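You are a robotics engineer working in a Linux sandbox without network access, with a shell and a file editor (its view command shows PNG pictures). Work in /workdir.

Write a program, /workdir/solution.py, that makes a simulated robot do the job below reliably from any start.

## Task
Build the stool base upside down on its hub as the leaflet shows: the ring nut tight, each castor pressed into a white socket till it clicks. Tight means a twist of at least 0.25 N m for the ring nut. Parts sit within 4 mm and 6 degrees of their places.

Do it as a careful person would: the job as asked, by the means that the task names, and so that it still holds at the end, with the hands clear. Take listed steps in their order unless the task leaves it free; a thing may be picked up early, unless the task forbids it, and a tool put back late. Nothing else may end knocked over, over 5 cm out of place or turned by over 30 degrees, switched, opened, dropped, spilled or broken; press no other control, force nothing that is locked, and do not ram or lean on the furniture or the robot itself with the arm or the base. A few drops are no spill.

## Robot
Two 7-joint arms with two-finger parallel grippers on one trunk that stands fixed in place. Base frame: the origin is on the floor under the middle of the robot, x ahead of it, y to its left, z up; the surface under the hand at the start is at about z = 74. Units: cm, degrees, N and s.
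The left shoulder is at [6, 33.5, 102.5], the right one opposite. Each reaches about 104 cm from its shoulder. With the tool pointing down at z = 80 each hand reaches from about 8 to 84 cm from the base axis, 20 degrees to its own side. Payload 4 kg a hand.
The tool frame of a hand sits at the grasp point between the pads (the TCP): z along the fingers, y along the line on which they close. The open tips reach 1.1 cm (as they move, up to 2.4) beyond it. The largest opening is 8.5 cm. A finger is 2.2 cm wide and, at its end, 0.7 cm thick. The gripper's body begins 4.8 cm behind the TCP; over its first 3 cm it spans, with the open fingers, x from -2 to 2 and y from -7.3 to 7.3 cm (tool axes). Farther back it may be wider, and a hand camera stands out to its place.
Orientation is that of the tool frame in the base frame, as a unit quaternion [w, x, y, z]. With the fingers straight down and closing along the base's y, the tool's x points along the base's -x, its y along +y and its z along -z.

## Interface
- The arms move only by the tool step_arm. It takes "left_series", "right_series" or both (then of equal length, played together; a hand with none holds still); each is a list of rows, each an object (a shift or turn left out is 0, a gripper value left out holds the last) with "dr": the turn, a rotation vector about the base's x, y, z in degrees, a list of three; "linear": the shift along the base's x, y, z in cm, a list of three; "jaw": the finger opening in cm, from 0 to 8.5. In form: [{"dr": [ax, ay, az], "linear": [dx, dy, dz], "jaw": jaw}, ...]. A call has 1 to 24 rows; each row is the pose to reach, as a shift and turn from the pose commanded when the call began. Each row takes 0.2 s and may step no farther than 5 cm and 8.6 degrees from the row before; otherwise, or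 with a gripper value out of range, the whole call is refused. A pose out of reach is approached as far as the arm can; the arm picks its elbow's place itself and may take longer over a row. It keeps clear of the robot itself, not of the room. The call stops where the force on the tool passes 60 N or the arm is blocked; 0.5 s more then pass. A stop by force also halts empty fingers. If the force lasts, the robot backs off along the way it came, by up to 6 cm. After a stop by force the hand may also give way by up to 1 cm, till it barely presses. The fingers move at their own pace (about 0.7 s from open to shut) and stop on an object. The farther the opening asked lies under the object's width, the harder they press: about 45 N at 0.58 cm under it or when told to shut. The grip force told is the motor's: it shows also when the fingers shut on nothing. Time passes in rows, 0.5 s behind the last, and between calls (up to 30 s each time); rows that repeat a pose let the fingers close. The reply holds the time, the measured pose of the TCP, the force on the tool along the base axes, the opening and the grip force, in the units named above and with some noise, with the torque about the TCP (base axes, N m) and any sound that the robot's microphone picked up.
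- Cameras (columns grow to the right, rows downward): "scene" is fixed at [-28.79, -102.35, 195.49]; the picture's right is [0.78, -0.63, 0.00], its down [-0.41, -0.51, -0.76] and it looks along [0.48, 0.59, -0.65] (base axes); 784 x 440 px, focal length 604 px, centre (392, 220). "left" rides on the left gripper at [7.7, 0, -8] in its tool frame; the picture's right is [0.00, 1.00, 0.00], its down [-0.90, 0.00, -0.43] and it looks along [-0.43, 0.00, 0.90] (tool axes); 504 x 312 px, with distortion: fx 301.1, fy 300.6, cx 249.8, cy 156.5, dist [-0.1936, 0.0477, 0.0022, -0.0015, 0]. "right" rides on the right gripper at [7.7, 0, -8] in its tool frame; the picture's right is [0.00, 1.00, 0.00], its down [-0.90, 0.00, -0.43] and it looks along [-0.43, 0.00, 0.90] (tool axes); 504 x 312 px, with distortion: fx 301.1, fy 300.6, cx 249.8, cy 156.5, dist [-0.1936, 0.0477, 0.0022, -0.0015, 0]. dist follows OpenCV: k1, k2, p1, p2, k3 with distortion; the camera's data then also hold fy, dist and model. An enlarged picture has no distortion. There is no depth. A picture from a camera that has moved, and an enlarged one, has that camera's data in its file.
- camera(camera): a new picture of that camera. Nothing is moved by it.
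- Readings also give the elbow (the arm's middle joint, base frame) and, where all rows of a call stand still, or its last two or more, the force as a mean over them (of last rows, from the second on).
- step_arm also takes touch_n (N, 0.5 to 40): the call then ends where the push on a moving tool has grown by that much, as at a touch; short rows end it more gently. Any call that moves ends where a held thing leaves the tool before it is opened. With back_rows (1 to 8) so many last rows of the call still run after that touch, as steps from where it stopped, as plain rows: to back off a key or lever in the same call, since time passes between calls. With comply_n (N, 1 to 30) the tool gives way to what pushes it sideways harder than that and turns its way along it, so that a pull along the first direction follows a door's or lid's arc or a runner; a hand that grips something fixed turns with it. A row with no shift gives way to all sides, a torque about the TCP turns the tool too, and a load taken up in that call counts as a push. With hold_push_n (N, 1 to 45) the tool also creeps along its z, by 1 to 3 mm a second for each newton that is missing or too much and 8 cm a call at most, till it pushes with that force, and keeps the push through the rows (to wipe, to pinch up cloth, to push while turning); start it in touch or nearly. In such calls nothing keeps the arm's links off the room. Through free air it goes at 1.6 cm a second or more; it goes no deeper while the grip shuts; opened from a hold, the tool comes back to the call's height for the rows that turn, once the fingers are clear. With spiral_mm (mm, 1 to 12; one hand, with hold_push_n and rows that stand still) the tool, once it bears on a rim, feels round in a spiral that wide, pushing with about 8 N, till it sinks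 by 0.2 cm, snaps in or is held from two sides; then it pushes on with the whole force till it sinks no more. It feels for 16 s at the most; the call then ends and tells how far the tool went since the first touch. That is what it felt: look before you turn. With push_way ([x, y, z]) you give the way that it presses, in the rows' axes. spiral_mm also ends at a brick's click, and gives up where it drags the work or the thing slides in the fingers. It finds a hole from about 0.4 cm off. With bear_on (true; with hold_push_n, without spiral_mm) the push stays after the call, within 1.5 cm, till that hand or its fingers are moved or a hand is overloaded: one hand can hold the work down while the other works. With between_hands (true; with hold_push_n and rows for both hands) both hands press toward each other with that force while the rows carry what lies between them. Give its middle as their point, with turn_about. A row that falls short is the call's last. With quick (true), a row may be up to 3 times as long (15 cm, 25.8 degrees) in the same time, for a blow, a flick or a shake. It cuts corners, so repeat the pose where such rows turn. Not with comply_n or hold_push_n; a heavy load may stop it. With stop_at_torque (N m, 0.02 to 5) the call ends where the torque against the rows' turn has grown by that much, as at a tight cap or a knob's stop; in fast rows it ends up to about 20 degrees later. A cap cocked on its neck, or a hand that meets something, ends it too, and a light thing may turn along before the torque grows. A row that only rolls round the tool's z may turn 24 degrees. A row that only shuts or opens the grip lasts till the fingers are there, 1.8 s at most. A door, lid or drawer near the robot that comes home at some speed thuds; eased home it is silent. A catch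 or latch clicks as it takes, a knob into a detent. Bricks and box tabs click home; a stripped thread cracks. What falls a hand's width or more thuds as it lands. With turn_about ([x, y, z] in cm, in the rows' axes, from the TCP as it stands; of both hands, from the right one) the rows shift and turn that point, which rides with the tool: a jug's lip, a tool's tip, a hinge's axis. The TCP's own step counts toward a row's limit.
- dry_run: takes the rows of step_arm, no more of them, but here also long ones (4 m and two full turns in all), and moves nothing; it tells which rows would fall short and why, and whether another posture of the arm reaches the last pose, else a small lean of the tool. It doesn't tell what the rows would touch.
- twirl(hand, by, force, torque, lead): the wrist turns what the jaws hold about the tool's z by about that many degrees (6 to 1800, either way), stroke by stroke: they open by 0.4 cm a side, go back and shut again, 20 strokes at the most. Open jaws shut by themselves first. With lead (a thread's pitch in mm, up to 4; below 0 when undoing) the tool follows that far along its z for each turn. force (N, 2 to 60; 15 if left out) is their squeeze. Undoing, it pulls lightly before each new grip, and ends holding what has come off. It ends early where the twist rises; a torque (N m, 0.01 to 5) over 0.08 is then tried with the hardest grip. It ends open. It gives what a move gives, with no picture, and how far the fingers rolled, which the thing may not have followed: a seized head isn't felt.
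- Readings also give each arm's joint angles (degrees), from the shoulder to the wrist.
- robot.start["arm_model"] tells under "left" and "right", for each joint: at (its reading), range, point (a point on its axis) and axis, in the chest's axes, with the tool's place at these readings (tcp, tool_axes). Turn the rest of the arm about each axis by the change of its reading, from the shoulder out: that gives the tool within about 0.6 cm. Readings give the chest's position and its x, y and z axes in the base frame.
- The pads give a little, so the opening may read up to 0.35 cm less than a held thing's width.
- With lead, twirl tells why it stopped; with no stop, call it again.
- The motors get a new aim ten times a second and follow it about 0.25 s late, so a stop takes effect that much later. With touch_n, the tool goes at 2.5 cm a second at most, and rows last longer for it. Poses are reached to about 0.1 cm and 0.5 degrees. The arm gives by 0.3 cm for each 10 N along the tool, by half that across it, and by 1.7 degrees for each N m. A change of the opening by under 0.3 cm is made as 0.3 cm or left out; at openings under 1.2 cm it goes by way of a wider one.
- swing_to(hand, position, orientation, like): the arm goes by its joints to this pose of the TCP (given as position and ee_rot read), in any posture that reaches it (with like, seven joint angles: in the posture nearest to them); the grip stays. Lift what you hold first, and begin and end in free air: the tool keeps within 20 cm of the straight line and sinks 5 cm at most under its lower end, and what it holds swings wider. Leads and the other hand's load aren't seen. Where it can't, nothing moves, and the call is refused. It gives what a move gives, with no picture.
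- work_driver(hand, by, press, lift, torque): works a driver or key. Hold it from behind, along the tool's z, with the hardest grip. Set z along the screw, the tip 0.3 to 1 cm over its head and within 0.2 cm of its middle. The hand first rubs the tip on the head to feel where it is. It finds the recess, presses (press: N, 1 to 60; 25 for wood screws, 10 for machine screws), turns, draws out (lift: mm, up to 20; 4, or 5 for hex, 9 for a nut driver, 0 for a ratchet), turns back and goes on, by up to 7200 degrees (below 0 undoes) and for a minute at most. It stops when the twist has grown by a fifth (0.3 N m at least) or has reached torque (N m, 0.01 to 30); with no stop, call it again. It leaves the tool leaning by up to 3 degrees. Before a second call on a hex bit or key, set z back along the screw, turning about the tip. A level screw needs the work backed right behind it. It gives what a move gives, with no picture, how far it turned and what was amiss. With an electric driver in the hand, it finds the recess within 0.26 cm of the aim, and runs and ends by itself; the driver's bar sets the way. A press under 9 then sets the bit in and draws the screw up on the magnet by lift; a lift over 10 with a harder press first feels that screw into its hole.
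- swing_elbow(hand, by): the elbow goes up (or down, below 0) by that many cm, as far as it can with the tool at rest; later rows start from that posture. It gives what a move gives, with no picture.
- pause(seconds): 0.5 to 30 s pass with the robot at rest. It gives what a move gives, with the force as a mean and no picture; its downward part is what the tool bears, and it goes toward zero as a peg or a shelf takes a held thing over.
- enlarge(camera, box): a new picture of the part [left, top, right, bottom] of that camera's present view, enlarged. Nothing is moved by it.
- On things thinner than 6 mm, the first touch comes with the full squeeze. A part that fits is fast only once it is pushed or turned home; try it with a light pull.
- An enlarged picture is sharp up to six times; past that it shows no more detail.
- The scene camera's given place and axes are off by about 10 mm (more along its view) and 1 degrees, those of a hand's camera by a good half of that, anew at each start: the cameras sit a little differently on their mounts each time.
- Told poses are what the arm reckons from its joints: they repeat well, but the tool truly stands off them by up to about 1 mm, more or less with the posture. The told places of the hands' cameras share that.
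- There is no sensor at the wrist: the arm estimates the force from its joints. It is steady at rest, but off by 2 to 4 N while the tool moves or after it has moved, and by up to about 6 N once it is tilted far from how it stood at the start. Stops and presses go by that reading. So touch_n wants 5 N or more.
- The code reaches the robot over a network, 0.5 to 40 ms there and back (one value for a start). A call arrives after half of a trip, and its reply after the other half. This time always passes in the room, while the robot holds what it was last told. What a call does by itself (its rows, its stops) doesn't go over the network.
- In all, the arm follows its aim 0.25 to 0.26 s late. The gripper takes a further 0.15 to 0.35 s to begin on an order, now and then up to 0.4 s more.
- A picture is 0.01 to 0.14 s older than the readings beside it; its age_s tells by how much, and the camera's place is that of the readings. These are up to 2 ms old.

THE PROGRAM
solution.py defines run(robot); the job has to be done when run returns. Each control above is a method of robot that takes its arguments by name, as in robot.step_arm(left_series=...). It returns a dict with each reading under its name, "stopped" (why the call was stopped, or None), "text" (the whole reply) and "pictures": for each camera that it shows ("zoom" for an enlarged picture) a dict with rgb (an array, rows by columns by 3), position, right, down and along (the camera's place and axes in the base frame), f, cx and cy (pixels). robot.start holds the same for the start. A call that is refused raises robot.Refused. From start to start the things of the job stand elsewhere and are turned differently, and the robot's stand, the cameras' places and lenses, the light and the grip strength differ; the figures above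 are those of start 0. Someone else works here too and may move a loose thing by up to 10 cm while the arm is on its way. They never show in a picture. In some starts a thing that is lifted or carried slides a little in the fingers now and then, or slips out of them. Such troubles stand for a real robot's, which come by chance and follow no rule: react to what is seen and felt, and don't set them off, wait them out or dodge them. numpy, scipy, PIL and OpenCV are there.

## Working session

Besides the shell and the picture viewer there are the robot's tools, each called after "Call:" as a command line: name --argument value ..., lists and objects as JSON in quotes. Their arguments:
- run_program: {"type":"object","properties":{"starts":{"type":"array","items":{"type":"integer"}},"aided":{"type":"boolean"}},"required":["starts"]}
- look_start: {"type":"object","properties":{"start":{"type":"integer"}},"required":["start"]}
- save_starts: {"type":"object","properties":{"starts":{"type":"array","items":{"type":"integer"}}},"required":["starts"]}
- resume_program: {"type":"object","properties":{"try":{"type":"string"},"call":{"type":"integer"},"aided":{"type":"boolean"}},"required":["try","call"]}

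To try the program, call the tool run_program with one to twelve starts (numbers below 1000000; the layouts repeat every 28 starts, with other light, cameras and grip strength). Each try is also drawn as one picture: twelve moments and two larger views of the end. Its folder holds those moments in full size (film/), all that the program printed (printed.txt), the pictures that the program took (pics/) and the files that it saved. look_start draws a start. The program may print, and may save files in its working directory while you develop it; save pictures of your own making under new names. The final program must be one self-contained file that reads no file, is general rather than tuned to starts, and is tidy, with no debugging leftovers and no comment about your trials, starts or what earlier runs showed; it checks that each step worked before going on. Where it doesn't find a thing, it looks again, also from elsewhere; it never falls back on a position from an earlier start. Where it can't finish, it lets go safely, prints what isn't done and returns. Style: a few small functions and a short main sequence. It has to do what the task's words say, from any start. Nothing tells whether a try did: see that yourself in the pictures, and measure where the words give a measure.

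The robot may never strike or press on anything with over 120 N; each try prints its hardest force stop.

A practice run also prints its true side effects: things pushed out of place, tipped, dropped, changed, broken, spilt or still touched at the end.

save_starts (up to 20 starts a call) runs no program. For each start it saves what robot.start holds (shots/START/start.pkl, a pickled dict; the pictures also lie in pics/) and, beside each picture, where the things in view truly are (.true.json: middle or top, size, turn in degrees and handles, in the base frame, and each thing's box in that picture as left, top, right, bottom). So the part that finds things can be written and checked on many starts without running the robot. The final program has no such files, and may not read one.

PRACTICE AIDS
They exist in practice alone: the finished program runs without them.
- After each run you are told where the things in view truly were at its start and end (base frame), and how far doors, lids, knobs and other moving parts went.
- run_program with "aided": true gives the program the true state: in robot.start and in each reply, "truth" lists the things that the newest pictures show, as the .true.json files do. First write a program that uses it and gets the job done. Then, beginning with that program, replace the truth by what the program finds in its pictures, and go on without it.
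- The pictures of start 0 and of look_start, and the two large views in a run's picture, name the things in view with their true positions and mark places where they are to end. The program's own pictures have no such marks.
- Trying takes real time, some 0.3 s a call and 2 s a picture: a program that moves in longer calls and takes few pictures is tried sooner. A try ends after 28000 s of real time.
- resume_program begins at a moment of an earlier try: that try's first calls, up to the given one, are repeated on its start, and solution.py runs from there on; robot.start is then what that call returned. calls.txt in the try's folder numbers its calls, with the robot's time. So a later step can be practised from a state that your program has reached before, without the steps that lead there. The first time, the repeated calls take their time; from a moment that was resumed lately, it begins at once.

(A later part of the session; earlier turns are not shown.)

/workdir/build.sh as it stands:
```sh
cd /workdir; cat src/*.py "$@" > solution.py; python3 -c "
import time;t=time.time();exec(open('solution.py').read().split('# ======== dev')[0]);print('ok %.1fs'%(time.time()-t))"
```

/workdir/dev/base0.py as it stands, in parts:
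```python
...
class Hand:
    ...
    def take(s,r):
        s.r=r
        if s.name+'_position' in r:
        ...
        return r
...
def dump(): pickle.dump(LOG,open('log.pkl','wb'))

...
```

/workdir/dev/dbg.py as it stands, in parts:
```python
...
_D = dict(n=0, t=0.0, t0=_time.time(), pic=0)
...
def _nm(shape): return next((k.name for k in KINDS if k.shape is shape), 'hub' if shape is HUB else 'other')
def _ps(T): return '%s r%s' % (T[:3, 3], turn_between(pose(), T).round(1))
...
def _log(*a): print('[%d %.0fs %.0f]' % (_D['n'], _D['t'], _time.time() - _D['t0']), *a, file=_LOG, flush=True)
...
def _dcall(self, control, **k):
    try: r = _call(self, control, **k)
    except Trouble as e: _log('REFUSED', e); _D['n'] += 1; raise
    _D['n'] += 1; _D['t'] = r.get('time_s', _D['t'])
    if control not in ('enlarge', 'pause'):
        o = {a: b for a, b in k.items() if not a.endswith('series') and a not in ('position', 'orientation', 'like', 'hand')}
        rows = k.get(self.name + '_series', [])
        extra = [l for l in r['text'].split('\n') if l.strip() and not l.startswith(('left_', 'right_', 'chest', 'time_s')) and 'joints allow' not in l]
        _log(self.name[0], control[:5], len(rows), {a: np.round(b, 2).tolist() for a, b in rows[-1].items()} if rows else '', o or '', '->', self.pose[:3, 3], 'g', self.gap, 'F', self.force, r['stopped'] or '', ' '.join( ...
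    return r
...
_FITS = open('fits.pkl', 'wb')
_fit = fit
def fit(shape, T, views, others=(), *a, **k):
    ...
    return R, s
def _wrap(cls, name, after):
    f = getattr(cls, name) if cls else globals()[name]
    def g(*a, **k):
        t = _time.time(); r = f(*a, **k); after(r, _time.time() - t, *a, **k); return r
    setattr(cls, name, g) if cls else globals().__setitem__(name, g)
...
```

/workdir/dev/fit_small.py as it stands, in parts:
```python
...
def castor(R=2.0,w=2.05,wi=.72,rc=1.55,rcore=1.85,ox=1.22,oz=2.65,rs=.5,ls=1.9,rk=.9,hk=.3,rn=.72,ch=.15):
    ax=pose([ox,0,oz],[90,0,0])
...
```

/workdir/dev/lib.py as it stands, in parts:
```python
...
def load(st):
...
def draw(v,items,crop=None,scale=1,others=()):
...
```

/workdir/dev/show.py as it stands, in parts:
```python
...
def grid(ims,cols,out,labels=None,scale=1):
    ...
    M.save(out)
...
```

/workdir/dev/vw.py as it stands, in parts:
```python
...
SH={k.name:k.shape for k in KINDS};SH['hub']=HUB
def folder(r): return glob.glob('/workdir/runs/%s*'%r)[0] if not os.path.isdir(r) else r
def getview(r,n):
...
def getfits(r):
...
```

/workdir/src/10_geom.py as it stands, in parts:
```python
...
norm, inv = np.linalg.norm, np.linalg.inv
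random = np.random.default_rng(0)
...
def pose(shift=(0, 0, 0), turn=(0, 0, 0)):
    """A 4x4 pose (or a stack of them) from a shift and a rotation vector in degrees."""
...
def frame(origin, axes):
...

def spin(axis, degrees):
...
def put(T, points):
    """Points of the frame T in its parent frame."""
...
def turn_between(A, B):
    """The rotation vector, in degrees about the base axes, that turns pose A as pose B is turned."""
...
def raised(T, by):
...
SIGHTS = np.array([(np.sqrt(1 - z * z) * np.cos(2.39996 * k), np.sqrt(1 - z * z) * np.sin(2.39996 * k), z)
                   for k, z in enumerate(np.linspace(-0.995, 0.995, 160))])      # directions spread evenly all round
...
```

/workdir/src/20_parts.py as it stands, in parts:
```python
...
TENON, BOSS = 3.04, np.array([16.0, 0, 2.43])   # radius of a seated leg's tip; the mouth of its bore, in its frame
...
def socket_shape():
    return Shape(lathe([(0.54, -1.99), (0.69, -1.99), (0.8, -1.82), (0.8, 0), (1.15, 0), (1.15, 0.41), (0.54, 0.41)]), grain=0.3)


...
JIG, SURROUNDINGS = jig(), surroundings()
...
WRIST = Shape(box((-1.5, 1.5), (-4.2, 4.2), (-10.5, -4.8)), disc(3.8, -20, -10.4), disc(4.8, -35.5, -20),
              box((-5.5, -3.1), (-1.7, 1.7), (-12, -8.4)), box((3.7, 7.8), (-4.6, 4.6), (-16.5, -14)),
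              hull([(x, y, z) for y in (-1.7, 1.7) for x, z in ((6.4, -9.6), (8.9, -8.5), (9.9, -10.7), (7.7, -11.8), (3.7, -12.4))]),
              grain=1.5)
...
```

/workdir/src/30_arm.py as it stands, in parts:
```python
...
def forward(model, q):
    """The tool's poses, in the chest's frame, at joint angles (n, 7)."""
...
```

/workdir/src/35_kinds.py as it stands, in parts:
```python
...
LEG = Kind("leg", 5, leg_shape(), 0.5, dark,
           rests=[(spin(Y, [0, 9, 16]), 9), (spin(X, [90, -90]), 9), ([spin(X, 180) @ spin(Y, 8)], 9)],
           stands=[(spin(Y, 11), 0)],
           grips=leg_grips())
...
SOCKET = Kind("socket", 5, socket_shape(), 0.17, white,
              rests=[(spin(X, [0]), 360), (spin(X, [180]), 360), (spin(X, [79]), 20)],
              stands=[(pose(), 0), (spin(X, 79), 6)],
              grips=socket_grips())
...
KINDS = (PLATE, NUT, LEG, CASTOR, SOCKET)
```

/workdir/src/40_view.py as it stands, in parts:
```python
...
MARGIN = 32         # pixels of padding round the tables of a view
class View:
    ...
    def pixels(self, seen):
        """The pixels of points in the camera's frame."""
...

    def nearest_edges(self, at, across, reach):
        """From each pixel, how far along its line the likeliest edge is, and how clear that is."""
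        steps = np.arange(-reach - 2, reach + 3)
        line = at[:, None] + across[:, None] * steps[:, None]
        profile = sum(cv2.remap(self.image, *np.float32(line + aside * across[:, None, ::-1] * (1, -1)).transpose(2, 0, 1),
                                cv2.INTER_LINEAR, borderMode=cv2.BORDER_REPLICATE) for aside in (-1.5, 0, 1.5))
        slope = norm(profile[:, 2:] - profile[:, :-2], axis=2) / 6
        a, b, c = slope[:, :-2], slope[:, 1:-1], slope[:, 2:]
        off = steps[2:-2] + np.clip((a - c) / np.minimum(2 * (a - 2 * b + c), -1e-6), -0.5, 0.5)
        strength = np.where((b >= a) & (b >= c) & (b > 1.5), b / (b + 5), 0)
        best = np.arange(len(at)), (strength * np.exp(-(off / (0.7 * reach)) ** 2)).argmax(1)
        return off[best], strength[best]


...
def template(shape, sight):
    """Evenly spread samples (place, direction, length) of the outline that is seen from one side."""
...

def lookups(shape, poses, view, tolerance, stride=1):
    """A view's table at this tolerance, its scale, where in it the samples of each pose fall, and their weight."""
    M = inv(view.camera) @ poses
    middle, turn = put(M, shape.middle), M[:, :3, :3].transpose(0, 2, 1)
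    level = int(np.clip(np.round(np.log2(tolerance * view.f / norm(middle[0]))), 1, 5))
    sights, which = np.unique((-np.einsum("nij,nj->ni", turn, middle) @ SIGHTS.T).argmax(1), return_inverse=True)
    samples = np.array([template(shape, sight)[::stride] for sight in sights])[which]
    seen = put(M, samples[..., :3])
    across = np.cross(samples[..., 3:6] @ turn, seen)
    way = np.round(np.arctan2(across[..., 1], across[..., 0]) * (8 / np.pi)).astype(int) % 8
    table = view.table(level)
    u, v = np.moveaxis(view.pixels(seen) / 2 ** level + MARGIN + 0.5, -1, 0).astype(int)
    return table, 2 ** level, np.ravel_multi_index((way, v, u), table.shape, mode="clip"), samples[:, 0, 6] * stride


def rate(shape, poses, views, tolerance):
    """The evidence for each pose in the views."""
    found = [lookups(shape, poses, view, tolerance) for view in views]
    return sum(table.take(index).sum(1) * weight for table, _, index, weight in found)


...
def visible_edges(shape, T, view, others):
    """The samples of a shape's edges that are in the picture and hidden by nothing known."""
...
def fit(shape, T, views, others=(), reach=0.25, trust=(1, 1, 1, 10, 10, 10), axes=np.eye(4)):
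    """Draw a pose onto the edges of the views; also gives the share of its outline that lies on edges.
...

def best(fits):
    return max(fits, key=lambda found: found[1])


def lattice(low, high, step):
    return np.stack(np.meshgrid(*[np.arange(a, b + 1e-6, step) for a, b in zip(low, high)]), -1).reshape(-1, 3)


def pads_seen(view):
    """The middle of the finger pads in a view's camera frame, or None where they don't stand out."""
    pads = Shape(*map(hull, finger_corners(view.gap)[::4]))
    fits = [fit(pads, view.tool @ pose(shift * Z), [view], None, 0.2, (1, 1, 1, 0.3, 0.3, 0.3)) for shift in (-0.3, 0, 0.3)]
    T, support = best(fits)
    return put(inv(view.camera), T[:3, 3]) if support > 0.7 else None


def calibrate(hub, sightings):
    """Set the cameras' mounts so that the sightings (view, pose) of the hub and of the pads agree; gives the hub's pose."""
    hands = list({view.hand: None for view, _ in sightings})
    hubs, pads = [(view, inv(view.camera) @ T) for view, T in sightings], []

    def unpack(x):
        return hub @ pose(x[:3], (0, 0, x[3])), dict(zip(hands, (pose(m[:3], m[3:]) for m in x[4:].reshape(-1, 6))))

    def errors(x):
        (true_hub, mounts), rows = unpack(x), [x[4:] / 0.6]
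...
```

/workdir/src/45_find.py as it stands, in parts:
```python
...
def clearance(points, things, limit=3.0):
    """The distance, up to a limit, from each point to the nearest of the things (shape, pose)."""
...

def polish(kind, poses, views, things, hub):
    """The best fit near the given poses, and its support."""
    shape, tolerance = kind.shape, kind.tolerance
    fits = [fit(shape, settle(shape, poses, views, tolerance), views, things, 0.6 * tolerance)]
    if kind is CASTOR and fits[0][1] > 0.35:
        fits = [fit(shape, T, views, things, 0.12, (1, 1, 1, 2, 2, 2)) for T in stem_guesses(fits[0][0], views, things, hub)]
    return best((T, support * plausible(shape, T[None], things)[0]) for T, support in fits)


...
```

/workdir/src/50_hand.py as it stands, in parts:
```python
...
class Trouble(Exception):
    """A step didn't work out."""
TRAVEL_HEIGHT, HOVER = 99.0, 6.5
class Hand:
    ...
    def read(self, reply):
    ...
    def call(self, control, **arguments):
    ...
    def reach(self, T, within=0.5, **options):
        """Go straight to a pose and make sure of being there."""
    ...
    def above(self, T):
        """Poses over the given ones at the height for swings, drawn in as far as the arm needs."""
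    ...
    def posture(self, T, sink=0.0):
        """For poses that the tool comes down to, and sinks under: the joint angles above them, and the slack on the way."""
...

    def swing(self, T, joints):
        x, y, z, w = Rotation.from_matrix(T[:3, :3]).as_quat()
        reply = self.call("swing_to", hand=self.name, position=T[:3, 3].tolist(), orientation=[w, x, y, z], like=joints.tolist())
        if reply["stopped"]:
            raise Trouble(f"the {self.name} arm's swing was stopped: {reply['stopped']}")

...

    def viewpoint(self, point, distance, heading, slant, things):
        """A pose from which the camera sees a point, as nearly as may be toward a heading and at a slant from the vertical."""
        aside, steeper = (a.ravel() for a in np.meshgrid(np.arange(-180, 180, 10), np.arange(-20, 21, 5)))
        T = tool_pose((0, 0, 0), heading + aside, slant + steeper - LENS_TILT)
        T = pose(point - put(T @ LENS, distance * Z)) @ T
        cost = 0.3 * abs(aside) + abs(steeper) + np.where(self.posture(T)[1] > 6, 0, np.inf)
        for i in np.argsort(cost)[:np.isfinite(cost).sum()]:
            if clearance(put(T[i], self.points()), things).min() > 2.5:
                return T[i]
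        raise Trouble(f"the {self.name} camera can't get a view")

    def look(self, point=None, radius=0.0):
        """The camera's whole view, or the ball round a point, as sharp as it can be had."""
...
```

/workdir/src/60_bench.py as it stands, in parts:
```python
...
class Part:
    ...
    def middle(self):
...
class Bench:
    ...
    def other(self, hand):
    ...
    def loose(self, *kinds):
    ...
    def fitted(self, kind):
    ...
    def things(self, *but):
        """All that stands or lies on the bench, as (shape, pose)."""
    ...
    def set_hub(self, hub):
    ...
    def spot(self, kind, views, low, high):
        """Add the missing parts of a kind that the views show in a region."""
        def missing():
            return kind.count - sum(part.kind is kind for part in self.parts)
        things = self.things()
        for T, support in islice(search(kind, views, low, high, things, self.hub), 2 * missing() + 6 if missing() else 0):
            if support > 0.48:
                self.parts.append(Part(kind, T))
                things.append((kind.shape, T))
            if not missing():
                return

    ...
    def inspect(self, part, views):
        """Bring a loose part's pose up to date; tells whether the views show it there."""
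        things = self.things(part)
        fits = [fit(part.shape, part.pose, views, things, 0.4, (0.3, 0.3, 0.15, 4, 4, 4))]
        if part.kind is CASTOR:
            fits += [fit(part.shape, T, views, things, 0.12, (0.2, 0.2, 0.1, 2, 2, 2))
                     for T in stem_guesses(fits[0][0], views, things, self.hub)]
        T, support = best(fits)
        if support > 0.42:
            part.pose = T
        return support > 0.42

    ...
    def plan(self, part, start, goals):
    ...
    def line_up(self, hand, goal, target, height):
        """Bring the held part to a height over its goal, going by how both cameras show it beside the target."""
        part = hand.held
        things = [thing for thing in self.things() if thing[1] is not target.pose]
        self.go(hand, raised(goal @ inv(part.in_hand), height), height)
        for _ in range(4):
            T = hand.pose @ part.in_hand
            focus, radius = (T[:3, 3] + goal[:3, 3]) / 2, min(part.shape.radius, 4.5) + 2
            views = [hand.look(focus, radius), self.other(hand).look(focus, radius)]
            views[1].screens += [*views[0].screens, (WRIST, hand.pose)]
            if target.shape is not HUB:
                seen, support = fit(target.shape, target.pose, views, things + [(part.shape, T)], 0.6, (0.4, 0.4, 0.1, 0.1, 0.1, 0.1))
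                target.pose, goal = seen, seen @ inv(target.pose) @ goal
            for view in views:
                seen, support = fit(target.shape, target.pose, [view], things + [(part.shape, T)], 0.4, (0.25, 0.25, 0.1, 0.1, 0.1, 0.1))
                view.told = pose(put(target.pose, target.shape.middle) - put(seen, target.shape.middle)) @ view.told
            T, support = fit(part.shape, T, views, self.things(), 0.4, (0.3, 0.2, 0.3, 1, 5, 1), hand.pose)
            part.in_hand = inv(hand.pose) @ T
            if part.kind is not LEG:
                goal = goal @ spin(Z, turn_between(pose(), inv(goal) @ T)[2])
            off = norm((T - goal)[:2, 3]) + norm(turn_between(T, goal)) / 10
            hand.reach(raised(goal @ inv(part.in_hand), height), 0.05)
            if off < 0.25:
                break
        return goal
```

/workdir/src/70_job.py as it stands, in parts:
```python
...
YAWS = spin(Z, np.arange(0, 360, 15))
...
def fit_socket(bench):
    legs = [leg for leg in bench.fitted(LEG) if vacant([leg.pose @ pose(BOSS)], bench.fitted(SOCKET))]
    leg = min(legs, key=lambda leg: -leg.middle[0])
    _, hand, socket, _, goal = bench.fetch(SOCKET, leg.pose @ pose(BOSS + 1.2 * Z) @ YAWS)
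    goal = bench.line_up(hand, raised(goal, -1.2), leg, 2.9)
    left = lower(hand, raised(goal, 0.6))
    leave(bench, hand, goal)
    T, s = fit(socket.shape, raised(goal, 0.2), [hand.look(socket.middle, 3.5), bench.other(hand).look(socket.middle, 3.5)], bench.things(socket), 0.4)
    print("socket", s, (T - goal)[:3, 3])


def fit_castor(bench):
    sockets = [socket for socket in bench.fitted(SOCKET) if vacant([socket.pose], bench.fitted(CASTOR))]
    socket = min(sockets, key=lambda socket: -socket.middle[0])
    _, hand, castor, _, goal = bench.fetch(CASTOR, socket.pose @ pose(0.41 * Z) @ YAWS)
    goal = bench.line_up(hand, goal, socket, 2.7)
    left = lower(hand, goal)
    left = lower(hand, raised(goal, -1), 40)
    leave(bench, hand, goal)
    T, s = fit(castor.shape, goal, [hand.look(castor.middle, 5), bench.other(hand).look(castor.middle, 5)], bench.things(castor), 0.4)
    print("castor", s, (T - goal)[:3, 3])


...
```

```bash
cd /workdir && cut -c1-280 runs/016_start2/log.txt | tail -60; ls runs/016_start2 | grep view
```

```text
[397 0s 414] FETCH socket
[397 0s 415] plan socket [ 82.16 -34.29  76.16] 24 0.9s ('3.9', 'right', array([86.5 ,  2.31, 82.63]), 'lean 42 45')
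[397 0s 415] plan socket [ 72.47 -48.65  75.34] 24 0.5s ('4.1', 'right', array([86.5 ,  2.31, 82.63]), 'lean 46 45')
[397 0s 416] plan socket [ 63.53 -34.57  76.14] 24 0.8s ('3.9', 'right', array([86.5 ,  2.31, 82.63]), 'lean 37 45')
[397 0s 417] plan socket [ 59.85 -34.81  76.22] 24 1.0s ('8.4', 'right', array([86.5 ,  2.31, 82.63]), 'lean 32 35')
[397 0s 417] plan socket [ 48.15 -45.62  75.29] 24 0.3s None
[398 720s 423] l step_ 5 {'linear': [-3.26, 1.63, 16.13], 'dr': [0.0, 0.0, 0.0]}  -> [64.4   3.8  98.79] g 7.6 F [-0.9  0.4 -1.3]  
[399 724s 427] l swing 0   -> [ 55.55  36.99 108.66] g 7.6 F [-0.2  0.3 -1.4]  
[400 726s 428] l step_ 1 {'jaw': 8.5}  -> [ 55.54  36.99 108.76] g 8.51 F [-0.5  0.7 -1.2]  
[401 737s 440] r swing 0   -> [ 81.02 -33.83  98.95] g 8.51 F [-0.6 -1.7  2.9]  
[402 739s 441] r step_ 4 {'linear': [0.02, -0.02, -13.92], 'dr': [0.07, -0.1, -0.02]}  -> [ 81.08 -33.92  85.09] g 8.51 F [-1.3 -2.3  1.6]  
[407 740s 444]   fit inspect socket [407] sup 0.76 moved [-0.07 -0.26  0.01] [-1.2 -2.2 -0. ]
[408 741s 446] r step_ 1 {'jaw': 3.6}  -> [ 81.08 -33.93  85.1 ] g 3.55 F [-1.2 -2.3  1.6]  
[409 742s 446] r step_ 1 {'linear': [-0.21, -0.13, -3.12], 'dr': [-1.29, -2.35, -0.13]}  -> [ 80.77 -34.04  81.97] g 3.55 F [-0.6 -2.7  2.7]  
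[410 744s 448] r step_ 7 {'linear': [0.1, -0.02, -3.49], 'dr': [0.11, 0.31, -0.13]} {'touch_n': 12} -> [ 80.94 -33.96  78.46] g 3.55 F [-1.  -1.8  2.1]  
[411 745s 450] r step_ 1 {'jaw': 0.0}  -> [ 80.93 -33.97  78.44] g 2.32 F [-1.6 -2.1  2.2]  
[412 747s 453] r step_ 7 {'linear': [-0.06, -0.09, 6.54], 'dr': [-0.06, -0.02, 0.43]}  -> [ 80.89 -34.2   85.05] g 2.32 F [-1.4 -3.6  2.7]  
[413 749s 456] r step_ 4 {'linear': [0.0, 0.0, 13.95], 'dr': [0.0, 0.0, 0.0]}  -> [ 80.84 -34.05  98.93] g 2.32 F [-1.2 -1.   2.2]  
[414 751s 460] r swing 0   -> [85.19  2.2  98.95] g 2.32 F [-1.4 -2.1  0.6]  
[415 752s 462] r step_ 4 {'linear': [-0.0, -0.02, -13.1], 'dr': [-0.02, -0.03, 0.12]}  -> [85.12  2.2  85.94] g 2.32 F [-2.1 -1.7  0.8]  
[422 755s 468]   fit line_up leg [420, 422] sup 0.46 moved [-0.23 -0.05  0.11] [ 0. -0. -0.]
[422 755s 468]   fit line_up leg [420] sup 0.36 moved [ 0.03 -0.   -0.  ] [-0.  0.  0.]
[422 755s 468]   fit line_up leg [422] sup 0.53 moved [-0.03 -0.03 -0.  ] [ 0. -0. -0.]
[422 755s 468]   fit line_up socket [420, 422] sup 0.70 moved [ 0.1  -0.05 -0.03] [-0.1  1.   0. ]
[423 756s 470] r step_ 1 {'linear': [-0.3, -0.01, 0.03], 'dr': [-0.03, -1.06, -0.0]}  -> [84.84  2.13 85.96] g 2.32 F [-1.9 -2.3  0.4]  
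[430 758s 476]   fit line_up leg [428, 430] sup 0.48 moved [-0.08 -0.03 -0.01] [ 0. -0. -0.]
[430 758s 476]   fit line_up leg [428] sup 0.27 moved [ 0.01  0.01 -0.  ] [-0.  0. -0.]
[430 758s 476]   fit line_up leg [430] sup 0.59 moved [ 0.   -0.02 -0.  ] [ 0. -0. -0.]
[430 758s 476]   fit line_up socket [428, 430] sup 0.66 moved [-0.    0.01 -0.01] [-0.   0.2 -0. ]
[431 759s 477] r step_ 1 {'linear': [-0.09, -0.01, -0.0], 'dr': [0.23, -0.22, 0.0]}  -> [84.83  2.13 85.95] g 2.32 F [-1.4 -2.9  0.9]  
[431 759s 477] lined up socket [86.19  2.23 81.54] r[-0.  -0.1 45.4]
[432 762s 485] r step_ 11 {'linear': [-0.09, -0.01, -2.55], 'dr': [0.23, -0.22, 0.0]} {'touch_n': 10} -> [84.79  2.17 84.78] g 2.32 F [-1.6 -2.6  1. ] stopped in row 11 (right hand): the force on the tool changed by as much as was asked; the commanded pose now lies on the row's l
[433 763s 488] r step_ 1 {'jaw': 3.62}  -> [84.78  2.17 84.72] g 3.68 F [-1.5 -2.5  0.5]  
[434 764s 489] r step_ 2 {'linear': [0.0, 0.0, 6.5], 'dr': [0.0, 0.0, 0.0]}  -> [84.73  2.15 91.2 ] g 3.68 F [-2.5 -1.6  1.5]  
[441 766s 493]   fit fit_socket socket [439, 441] sup 0.25 moved [ 0.04 -0.02 -0.06] [1.3 0.1 0. ]
[441 766s 493] FETCH socket
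[441 766s 494] plan socket [ 72.47 -48.65  75.34] 24 0.6s ('0.9', 'right', array([ 73.61, -15.96,  82.58]), 'lean 15 15')
[441 766s 494] plan socket [ 63.53 -34.57  76.14] 24 0.9s ('1.0', 'right', array([ 73.61, -15.96,  82.58]), 'lean 6 15')
[441 766s 496] plan socket [ 59.85 -34.81  76.22] 24 1.1s ('1.9', 'right', array([ 73.61, -15.96,  82.58]), 'lean 12 15')
[441 766s 496] plan socket [ 48.15 -45.62  75.29] 24 0.9s ('0.9', 'right', array([ 73.61, -15.96,  82.58]), 'lean 14 15')
[442 771s 501] r step_ 3 {'linear': [0.0, 0.0, 7.78], 'dr': [0.0, 0.0, 0.0]}  -> [84.78  2.15 99.02] g 3.68 F [-1.6 -2.6  1.1]  
[443 784s 513] r swing 0   -> [ 72.16 -49.04  98.97] g 3.68 F [-0.1  0.   0.5]  
[444 786s 515] r step_ 5 {'linear': [-0.05, 0.04, -14.34], 'dr': [0.12, 0.02, -0.03]}  -> [ 72.06 -48.94  84.66] g 3.68 F [ 0.9  0.  -0.7]  
[445 788s 517] r step_ 1 {'jaw': 8.5}  -> [ 72.06 -48.94  84.64] g 8.51 F [ 0.5  0.4 -0.4]  
[450 788s 520]   fit inspect socket [450] sup 0.59 moved [-0.08 -0.15 -0.07] [-4.4  5.6 -0.1]
[451 790s 521] r step_ 1 {'jaw': 3.6}  -> [ 72.06 -48.94  84.64] g 3.55 F [ 0.5  0.5 -0.3]  
[452 791s 522] r step_ 2 {'linear': [0.25, 0.0, -3.04], 'dr': [-4.31, 5.59, -0.14]}  -> [ 72.3  -49.04  81.58] g 3.55 F [ 0.6 -0.1  1.4]  
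[453 793s 524] r step_ 7 {'linear': [0.01, 0.1, -3.48], 'dr': [-0.21, -0.12, 0.16]} {'touch_n': 12} -> [ 72.29 -48.81  78.12] g 3.55 F [ 1.9 -0.8  0.3]  
[454 794s 526] r step_ 1 {'jaw': 0.0}  -> [ 72.26 -48.91  78.16] g 2.32 F [ 1.3 -0.7  0.8]  
[455 796s 529] r step_ 7 {'linear': [0.05, -0.03, 6.44], 'dr': [-0.21, -0.12, 0.16]}  -> [ 72.32 -48.92  84.64] g 2.32 F [ 0.2  0.  -1.2]  
[456 798s 531] r step_ 5 {'linear': [-1.37, 0.42, 14.36], 'dr': [0.0, 0.0, 0.0]}  -> [ 70.96 -48.52  98.93] g 2.27 F [ 0.6 -0.8  0.2]  
[456 798s 532] REFUSED swing_to was refused: it found no way there; nothing moved
view0407.pkl
view0420.pkl
view0422.pkl
view0428.pkl
view0430.pkl
view0439.pkl
view0441.pkl
view0450.pkl
```

```bash
cd /workdir/dev && python3 vw.py 016 /workdir/v/a.png 407 420 422 428 430 439r 441r 450 441; grep -a "stopped in" ../runs/016_start2/log.txt | cut -c150-; tail -3 ../runs/016_start2/calls.txt; sed -n '/^\[456/p' ../runs/016_start2/log.txt
```

```text
] stopped in row 11 (right hand): the force on the tool changed by as much as was asked; the commanded pose now lies on the row's line, as far along as the tool got stopped in row 11 (right hand): the force on the tool changed by as much as was asked; the commanded pose now lies on the row's line, as far along as the tool got
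454 794.3 s step_arm
455 796.3 s step_arm
456 797.8 s step_arm
[456 798s 531] r step_ 5 {'linear': [-1.37, 0.42, 14.36], 'dr': [0.0, 0.0, 0.0]}  -> [ 70.96 -48.52  98.93] g 2.27 F [ 0.6 -0.8  0.2]  
[456 798s 532] REFUSED swing_to was refused: it found no way there; nothing moved
```

View /workdir/v/a.png

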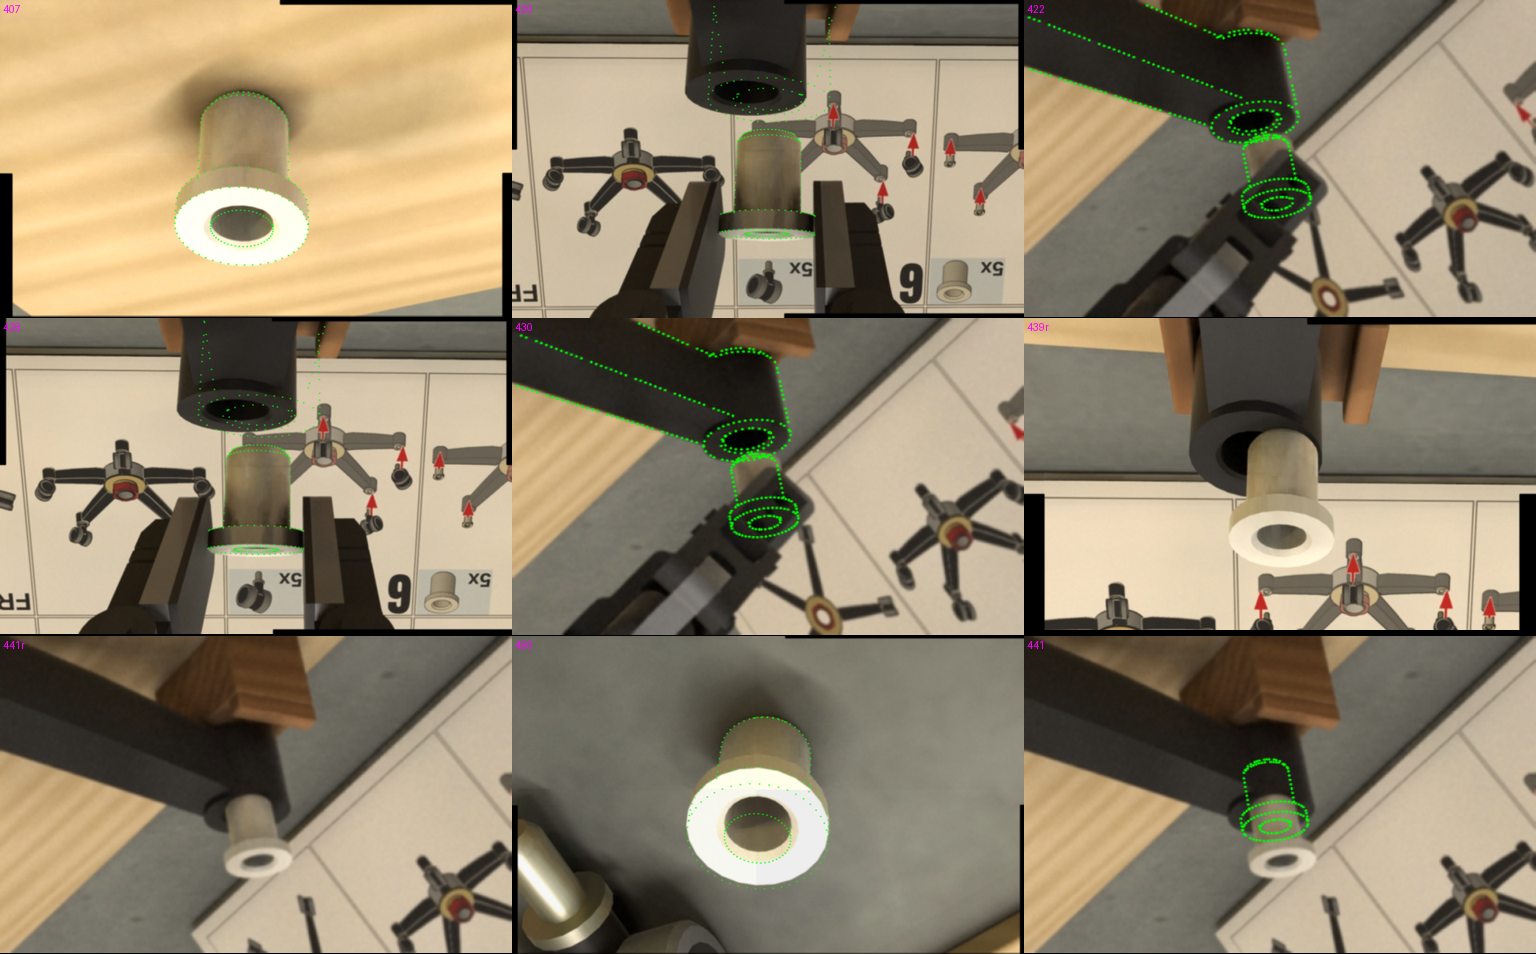

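```bash
cd /workdir/dev && cat > t_sw.py <<'E'
from lib import *
def mkbench(run,n):
    st=int(glob.glob('/workdir/runs/%s*'%run)[0].split('start')[1])
    class R: start=pickle.load(open(f'/workdir/shots/{st}/start.pkl','rb'))
    b=Bench(R);S=pickle.load(open(glob.glob('/workdir/runs/%s*'%run)[0]+'/state%04d.pkl'%n,'rb'));b.set_hub(S['hub'])
    for d in S['parts']:
        p=Part(next(k for k in KINDS if k.name==d['kind']),d['pose']);vars(p).update({k:v for k,v in d.items() if k!='kind'});b.parts.append(p)
    for h,m,post,held in zip(b.hands,S['mounts'],S['posts'],S['held']): h.mount,h.post,h.held=m,post,None if held is None else b.parts[held]
    return b
if __name__=='__main__':
    b=mkbench('016',441)
    s=b.loose(SOCKET)[0];print(s.middle)
    leg=min([l for l in b.fitted(LEG) if l.middle[1]<-5],key=lambda l:-l.middle[0])
    p=b.plan(s,s.pose,leg.pose@pose(BOSS+1.2*Z)@YAWS);h=p.hand
    A=raised(s.pose@p.grip.pose,HOVER);B=raised(p.goal@p.grip.pose,1.7)
    qa,qb=h.posture(A[None],HOVER)[0][0],h.posture(B[None],2.9)[0][0];print(qa,qb)
    st=h.robot.start;path=frame(st["chest position"],st["chest axes"])@forward(st['arm_model'][h.name],np.linspace(qa,qb,12));print(path[:,:3,3])
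E
python3 t_sw.py
```

```text
[ 72.47 -48.65  75.34]
[ -19.98   51.38    0.     38.49  -14.19   84.04 -108.18] [ 18.99  49.56   0.    42.06  10.58  77.83 133.57]
[[ 72.17 -48.84  98.99]
 [ 72.83 -45.9   98.74]
 [ 73.37 -42.94  98.55]
 [ 73.8  -39.97  98.4 ]
 [ 74.12 -36.98  98.3 ]
 [ 74.33 -33.98  98.25]
 [ 74.43 -30.95  98.25]
 [ 74.41 -27.91  98.3 ]
 [ 74.28 -24.86  98.4 ]
 [ 74.03 -21.78  98.54]
 [ 73.65 -18.7   98.73]
 [ 73.15 -15.6   98.97]]
```

```bash
cd /workdir && cat > dev/x1.py <<'E'

def _run(robot):
    b = Bench(robot); h = b.hands[1]; s = h.held
    leg = min([l for l in b.fitted(LEG) if l.middle[1] < -5], key=lambda l: -l.middle[0])
    print(h.joints, _ps(h.pose))
    goals = leg.pose @ pose(BOSS) @ YAWS @ inv(s.in_hand)
    q, slack = h.posture(raised(goals, 2.9), 2.9)
    for k in np.argsort(abs(q[:, 6] - 133))[:1]:
        T = h.above(raised(goals[k], 2.9)); print(q[k], slack[k], _ps(T))
        try: h.swing(T, q[k]); print('ok', h.joints)
        except Trouble as e: print(e)
        st = robot.start; qs = np.linspace(h.joints, q[k], 4)
        path = frame(st["chest position"], st["chest axes"]) @ forward(st['arm_model'][h.name], qs)
        for P, j in zip(path[1:], qs[1:]):
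            try: h.swing(P, j); print('ok', j, h.joints)
            except Trouble as e: print(j, e)
E
cp runs/016_start2/state0457.pkl runs/016_start2/state0456.pkl; echo "016_start2 456" > dev/resume.txt; bash build.sh dev/dbg.py dev/x1.py
```

```text
ok 3.3s
```

Call:
resume_program --try "016_start2" --call 456 --aided true

```text
start 2: the program ran to its end; ended at 812 s after 4 calls; force stops 0; side effects: star socket5 is still touched; picture: runs/017_start2/film.png
truly, at the start (base frame, cm): stool leg middle [50.6, 30.2, 76.8], turned 86.0 degrees; white socket middle [59.8, -34.9, 76.1], turned -95.0 degrees; stool leg middle [56.3, 34.8, 77.8], turned 90.0 degrees; white socket middle [63.7, -34.8, 76.1], turned -73.0 degrees; stool leg middle [62.4, 34.8, 77.8], turned 90.0 degrees; white socket middle [82.2, -34.6, 76.1], turned 33.0 degrees; stool leg middle [68.5, 34.8, 77.8], turned 90.0 degrees; white socket middle [47.9, -45.6, 75.2], turned -170.0 degrees; stool leg middle [83.0, 29.7, 76.8], turned 120.0 degrees; white socket middle [72.4, -48.9, 75.2], turned 168.0 degrees; clamp plate middle [50.3, -19.0, 75.4], turned -83.0 degrees; stool castor middle [61.1, -12.5, 76.9], turned -32.0 degrees; stool castor middle [53.1, -34.8, 77.8], turned 126.0 degrees; stool castor middle [58.1, -48.1, 76.0], turned -3.0 degrees; stool castor middle [65.6, -29.2, 76.9], turned 108.0 degrees; stool castor middle [77.7, -47.7, 76.0], turned 71.0 degrees
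truly, at the end (base frame, cm): stool leg middle [79.3, 1.8, 78.4], turned -1.0 degrees; white socket middle [59.8, -34.9, 76.1], turned -95.0 degrees; stool leg middle [71.4, 13.2, 78.4], turned 71.0 degrees; white socket middle [63.7, -34.8, 76.1], turned -73.0 degrees; stool leg middle [58.1, 9.1, 78.4], turned 143.0 degrees; white socket middle [86.3, 2.3, 82.5], turned 62.0 degrees; stool leg middle [57.8, -4.7, 78.4], turned -145.0 degrees; white socket middle [47.9, -45.6, 75.2], turned -170.0 degrees; stool leg middle [71.0, -9.3, 78.4], turned -73.0 degrees; white socket middle [73.5, -15.9, 96.1], turned 90.0 degrees; clamp plate middle [67.5, 2.1, 79.4], turned 159.0 degrees; stool castor middle [61.1, -12.5, 76.9], turned -32.0 degrees; stool castor middle [53.1, -34.8, 77.8], turned 126.0 degrees; stool castor middle [58.1, -48.1, 76.0], turned -3.0 degrees; stool castor middle [65.6, -29.2, 76.9], turned 108.0 degrees; stool castor middle [77.7, -47.7, 76.0], turned 65.0 degrees
[ -15.2   52.8    6.6   34.2  -13.    90.3 -110.4] [ 70.94 -48.47  98.99] r[-74.1 155.7   5.4]
[ 18.99  49.56   0.    42.05  10.58  77.84 133.56] 23.943878023004217 [ 73.18 -15.75  99.  ] r[ 37.4 161.1  -4.6]
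swing_to was refused: it found no way there; nothing moved
ok [ -3.8   51.72   4.4   36.82  -5.14  86.15 -29.08] [ -4.2  51.8   2.7  36.7  -3.7  86.1 -29.6]
ok [ 7.59 50.64  2.2  39.43  2.72 81.99 52.24] [ 7.1 50.9  0.6 39.   3.9 82.4 52. ]
ok [ 18.99  49.56   0.    42.05  10.58  77.84 133.56] [ 18.2  49.6  -2.1  41.9  12.2  78.1 132.8]
[460 812s 76] end [1, 1, 5, 0, 1]
```

```bash
cd /workdir && python3 - <<'E'
p='src/50_hand.py'; s=open(p).read()
old=s[s.index("    def swing(self"):s.index("    def viewpoint")]
new='''    def pose_at(self, joints):
        start = self.robot.start
        return frame(start["chest position"], start["chest axes"]) @ forward(start["arm_model"][self.name], joints)

    def swing(self, T, joints, splits=2):
        """Go to a pose by the joints, in shorter legs if the robot won't do it in one."""
        x, y, z, w = Rotation.from_matrix(T[:3, :3]).as_quat()
        try:
            reply = self.call("swing_to", hand=self.name, position=T[:3, 3].tolist(), orientation=[w, x, y, z], like=joints.tolist())
        except Trouble:
            if not splits:
                raise
            halfway = (self.joints + joints) / 2
            self.swing(self.pose_at(halfway[None])[0], halfway, splits - 1)
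            return self.swing(T, joints, splits - 1)
        if reply["stopped"]:
            raise Trouble(f"the {self.name} arm's swing was stopped: {reply['stopped']}")

    def travel(self, T, things, sink=0.0):
        """Rise, swing over, by way of a place near the trunk if the things are in the way, and come down to a pose."""
        self.reach(self.above(self.pose), 1.5)
        joints = self.posture(T[None], sink)[0][0]
        if clearance(put(self.pose_at(np.linspace(self.joints, joints, 16)), self.points()), things).min() < 2.5:
            for turn in (self.pose, T):
                home = pose(np.array([48, 30 * self.side, 110]) - turn[:3, 3]) @ turn
                self.swing(home, self.posture(home[None])[0][0])
        self.swing(self.above(T), joints)
        self.reach(T)

'''
s=s.replace(old,new); open(p,'w').write(s)

p='src/40_view.py'; s=open(p).read()
old=s[s.index("def best(fits)"):s.index("def lattice")]
new='''def best(fits):
    return max(fits, key=lambda found: found[1])


def track(shape, T, views, others, trust, axes=np.eye(4)):
    """Like fit, but first searches at random all round the pose, two or three times as far as it is trusted."""
    trust, middle, guides = np.array(trust, float), put(T, shape.middle), []
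    for view in views:
        if len(edges := visible_edges(shape, T, view, others)) > 5:
            edges, M = edges[::len(edges) // 100 + 1], inv(view.camera) @ T
            guides.append((view, edges[:, :3], directions(edges[:, 3:6] @ M[:3, :3].T, put(M, edges[:, :3]))))
    steps, spread = np.zeros((1, 6)), max(*trust[:3], *np.radians(trust[3:]) * shape.radius / 2)
    for size in np.geomspace(1.3, 0.07 / spread, 6):
        steps = np.vstack([steps, steps[np.arange(700) % len(steps)] + random.normal(size=(700, 6)) * size])
        poses = pose(middle) @ pose((steps * trust)[:, :3] @ axes[:3, :3].T, (steps * trust)[:, 3:] @ axes[:3, :3].T) @ pose(-middle) @ T
        evidence = -0.006 * len(guides) * np.sum(steps ** 2, 1)
        for view, points, ways in guides:
            table, _, index = view.lookup(put(inv(view.camera) @ poses, points), ways, 0.55 * size * spread)
            evidence += table.take(index).mean(1)
        order = np.argsort(-evidence)[:30]
        steps = steps[order]
    return best(fit(shape, start, views, others, reach, trust, axes) for start, reach in ((poses[order[0]], 0.12), (T, 0.3)))


'''
s=s.replace(old,new)
old=s[s.index("def lookups("):s.index("def rate(")]
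new='''def directions(along, seen):
    """Which of the eight directions in the picture edges have that run along these ways at these places of a camera's frame."""
    across = np.cross(along, seen)
    return np.round(np.arctan2(across[..., 1], across[..., 0]) * (8 / np.pi)).astype(int) % 8


def lookups(shape, poses, view, tolerance, stride=1):
    """A view's table at this tolerance, its scale, where in it the samples of each pose fall, and their weight."""
    M = inv(view.camera) @ poses
    middle, turn = put(M, shape.middle), M[:, :3, :3].transpose(0, 2, 1)
    sights, which = np.unique((-np.einsum("nij,nj->ni", turn, middle) @ SIGHTS.T).argmax(1), return_inverse=True)
    samples = np.array([template(shape, sight)[::stride] for sight in sights])[which]
    seen = put(M, samples[..., :3])
    return *view.lookup(seen, directions(samples[..., 3:6] @ turn, seen), tolerance), samples[:, 0, 6] * stride


'''
s=s.replace(old,new)
s=s.replace('''    def nearest_edges(self''','''    def lookup(self, seen, ways, tolerance):
        """The table for a tolerance in cm, its scale, and where in it edges at these places of the camera's frame fall."""
        level = int(np.clip(np.round(np.log2(tolerance * self.f / norm(seen[0].mean(0)))), 1, 5))
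        table = self.table(level)
        u, v = np.moveaxis(self.pixels(seen) / 2 ** level + MARGIN + 0.5, -1, 0).astype(int)
        return table, 2 ** level, np.ravel_multi_index((ways, v, u), table.shape, mode="clip")

    def nearest_edges(self''')
open(p,'w').write(s)
p='src/20_parts.py'; s=open(p).read()
s=s.replace("(1.15, 0.41), (0.54, 0.41)]), grain=0.3)","(1.15, 0.41), (0.7, 0.41), (0.54, 0.25)]), grain=0.3)")
open(p,'w').write(s)
E
cd dev; cat > t_tr.py <<'E'
from vw import *
def others_of(f,hub): return [(s,hub@T) for s,T in JIG]+[(SH[n],T) for n,T in f['others'] if n!='other']
def views_of(r,f):
    vs=[]
    for n,cam in f['views']:
        v=getview(r,n);v.told=cam@inv(v.hand.mount);vs.append(v)
    if len(vs)>1: vs[1].screens+=[*vs[0].screens,(WRIST,vs[0].tool)]
    return vs
def hub_of(r): return pickle.load(open(sorted(glob.glob(folder(r)+'/state*.pkl'))[0],'rb'))['hub']
if __name__=='__main__':
    r='016';F=getfits(r);hub=hub_of(r);ims=[]
    for f in F:
        if f['name']=='leg' and len(f['views'])==2: trust=(.4,.4,.1,.1,.1,.1)
        elif f['name']=='socket' and f['who']=='inspect': trust=(.3,.3,.1,1,1,1);f['T0']=pose(f['T0'][:3,3])
        elif f['name']=='socket' and f['who']=='line_up': trust=(.4,.2,.4,1,8,1)
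        else: continue
        vs=views_of(r,f);t=time.time();T,s=track(SH[f['name']],f['T0'],vs,others_of(f,hub),trust,vs[0].tool if f['who']=='line_up' and f['name']=='socket' else np.eye(4))
        print(f['n'],f['name'],'%.2f %.2f'%(f['sup'],s),(T-f['T0'])[:3,3],turn_between(f['T0'],T),'%.2fs'%(time.time()-t))
        if f['n']!=430:
          for v in vs: im=draw(v,[(SH[f['name']],T)]);sc=512/im.shape[1];ims.append(cv2.resize(im,None,fx=sc,fy=sc,interpolation=cv2.INTER_AREA))
    grid(ims,3,'/workdir/v/a.png')
E
python3 t_tr.py
```

```text
407 socket 0.76 0.88 [-0.13 -0.23  0.03] [-0.14  0.08 -0.62] 0.43s
422 leg 0.46 0.56 [ 0.01 -0.65 -0.16] [ 0.04 -0.05 -0.  ] 1.21s
422 socket 0.70 0.76 [-0.01 -0.06  0.01] [-0.04 -0.39  0.01] 0.83s
430 leg 0.48 0.56 [ 0.28 -0.55 -0.28] [ 0.03  0.01 -0.09] 1.26s
430 socket 0.66 0.76 [-0.09  0.    0.02] [ 0.01 -1.23  0.01] 0.87s
450 socket 0.59 0.81 [-0.1  -0.21 -0.06] [-0.26  0.46 -0.64] 0.56s
```

View /workdir/v/a.png

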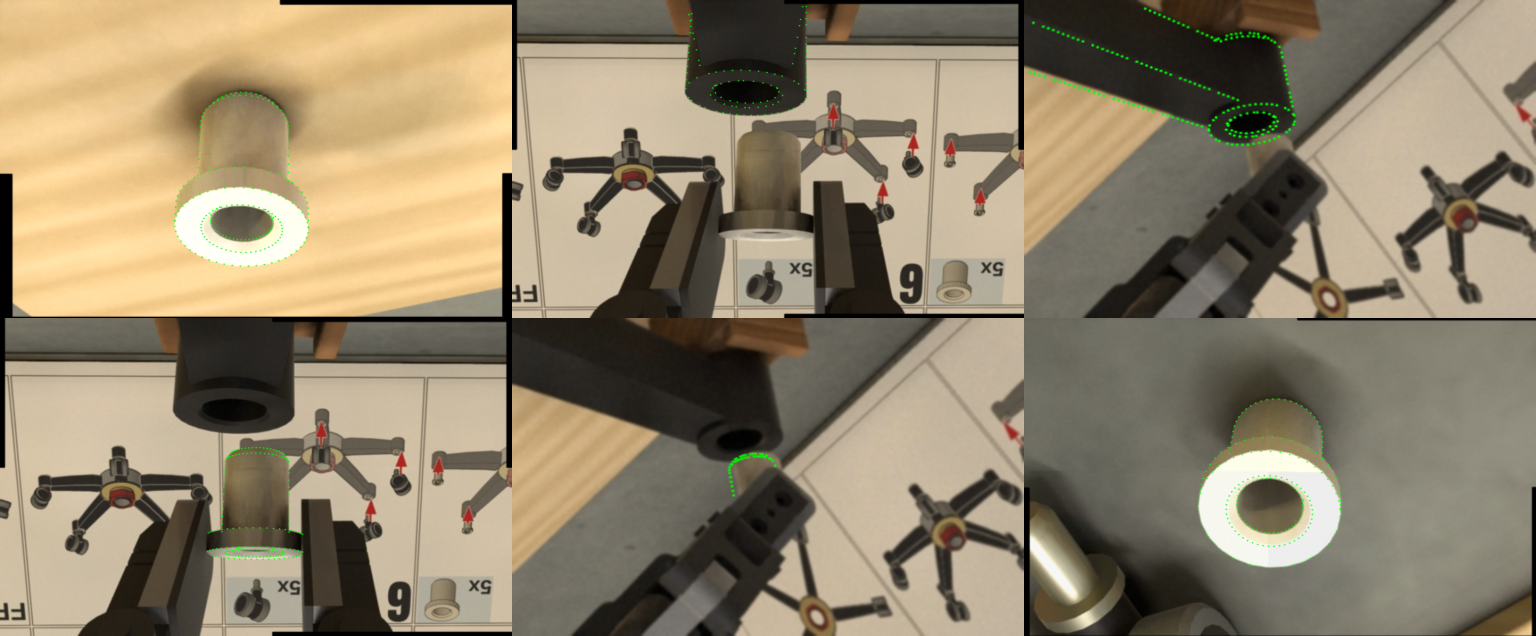

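```bash
cd /workdir && python3 - <<'E'
p='src/60_bench.py'; s=open(p).read()
s=s.replace("fits = [fit(part.shape, part.pose, views, things, 0.4, (0.3, 0.3, 0.15, 4, 4, 4))]","fits = [track(part.shape, upright(part.kind, part.pose), views, things, (0.3, 0.3, 0.1, *[1 if part.kind is SOCKET else 3] * 2, 5))]")
s=s.replace("seen, support = fit(target.shape, target.pose, views, things + [(part.shape, T)], 0.6, (0.4, 0.4, 0.1, 0.1, 0.1, 0.1))","seen, support = track(target.shape, target.pose, views, things + [(part.shape, T)], (0.35, 0.35, 0.07, 0.1, 0.1, 0.1))")
s=s.replace("[view], things + [(part.shape, T)], 0.4, (0.25, 0.25, 0.1, 0.1, 0.1, 0.1))","[view], things + [(part.shape, T)], 0.25, (0.15, 0.15, 0.1, 0.1, 0.1, 0.1))")
s=s.replace("T, support = fit(part.shape, T, views, self.things(), 0.4, (0.3, 0.2, 0.3, 1, 5, 1), hand.pose)","T, support = track(part.shape, T, views, self.things(), (0.35, 0.15, 0.35, 1, 5, 1), hand.pose)")
s=s.replace("self.parts.append(Part(kind, T))","self.parts.append(Part(kind, upright(kind, T)))")
open(p,'w').write(s)
p='src/45_find.py'; s=open(p).read()
s=s.replace('''def polish(''','''def upright(kind, T):
    """A socket that seems to stand nearly upright does so quite."""
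    return pose(T[:3, 3]) @ spin(X, 180 * (T[2, 2] < 0)) if kind is SOCKET and abs(T[2, 2]) > 0.9 else T


def polish(''')
s="\n"*0+s
open(p,'w').write(s)
p='src/70_job.py'; s=open(p).read()
s=s.replace("T, s = fit(socket.shape, raised(goal, 0.2), [hand.look(socket.middle, 3.5), bench.other(hand).look(socket.middle, 3.5)], bench.things(socket), 0.4)","T, s = track(socket.shape, raised(goal, 0.2), [hand.look(socket.middle, 3.5), bench.other(hand).look(socket.middle, 3.5)], bench.things(socket), (.1,.1,.4,1,1,1))")
s=s.replace("T, s = fit(castor.shape, goal, [hand.look(castor.middle, 5), bench.other(hand).look(castor.middle, 5)], bench.things(castor), 0.4)","T, s = track(castor.shape, goal, [hand.look(castor.middle, 5), bench.other(hand).look(castor.middle, 5)], bench.things(castor), (.1,.1,.4,1,1,8))")
open(p,'w').write(s)
p='dev/dbg.py'; s=open(p).read()
old=s[s.index("_fit = fit"):s.index("def _wrap")]
new='''def _logfit(_fit):
  def f(shape, T, views, others=(), *a, **k):
    R, s = _fit(shape, T, views, others, *a, **k)
    who = _sys._getframe(1).f_code.co_name
    if who not in ('polish', 'pads_seen', '<listcomp>', '<genexpr>', 'track'):
        _log('  ' + _fit.__name__, who, _nm(shape), [v.n for v in views], 'sup %.2f' % s, 'moved', put(R, shape.middle) - put(T, shape.middle), turn_between(T, R).round(1))
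        _pk.dump(dict(n=_D['n'], who=who, name=_nm(shape), T0=T, T=R, sup=s, views=[(v.n, v.camera) for v in views], args=(a, k),
                      others=[(_nm(o), P) for o, P in others or ()]), _FITS); _FITS.flush()
    return R, s
  return f
fit, track = _logfit(fit), _logfit(track)
'''
s=s.replace(old,new)
s=s.replace("r['stopped'] or '', ' '.join(extra)[:400])","'q', self.joints.round().astype(int) if control == 'swing_to' else '', ' | '.join(extra)[:500])")
open(p,'w').write(s)
E
echo "015_start2 397" > dev/resume.txt; bash build.sh dev/dbg.py
```

```text
ok 3.8s
```

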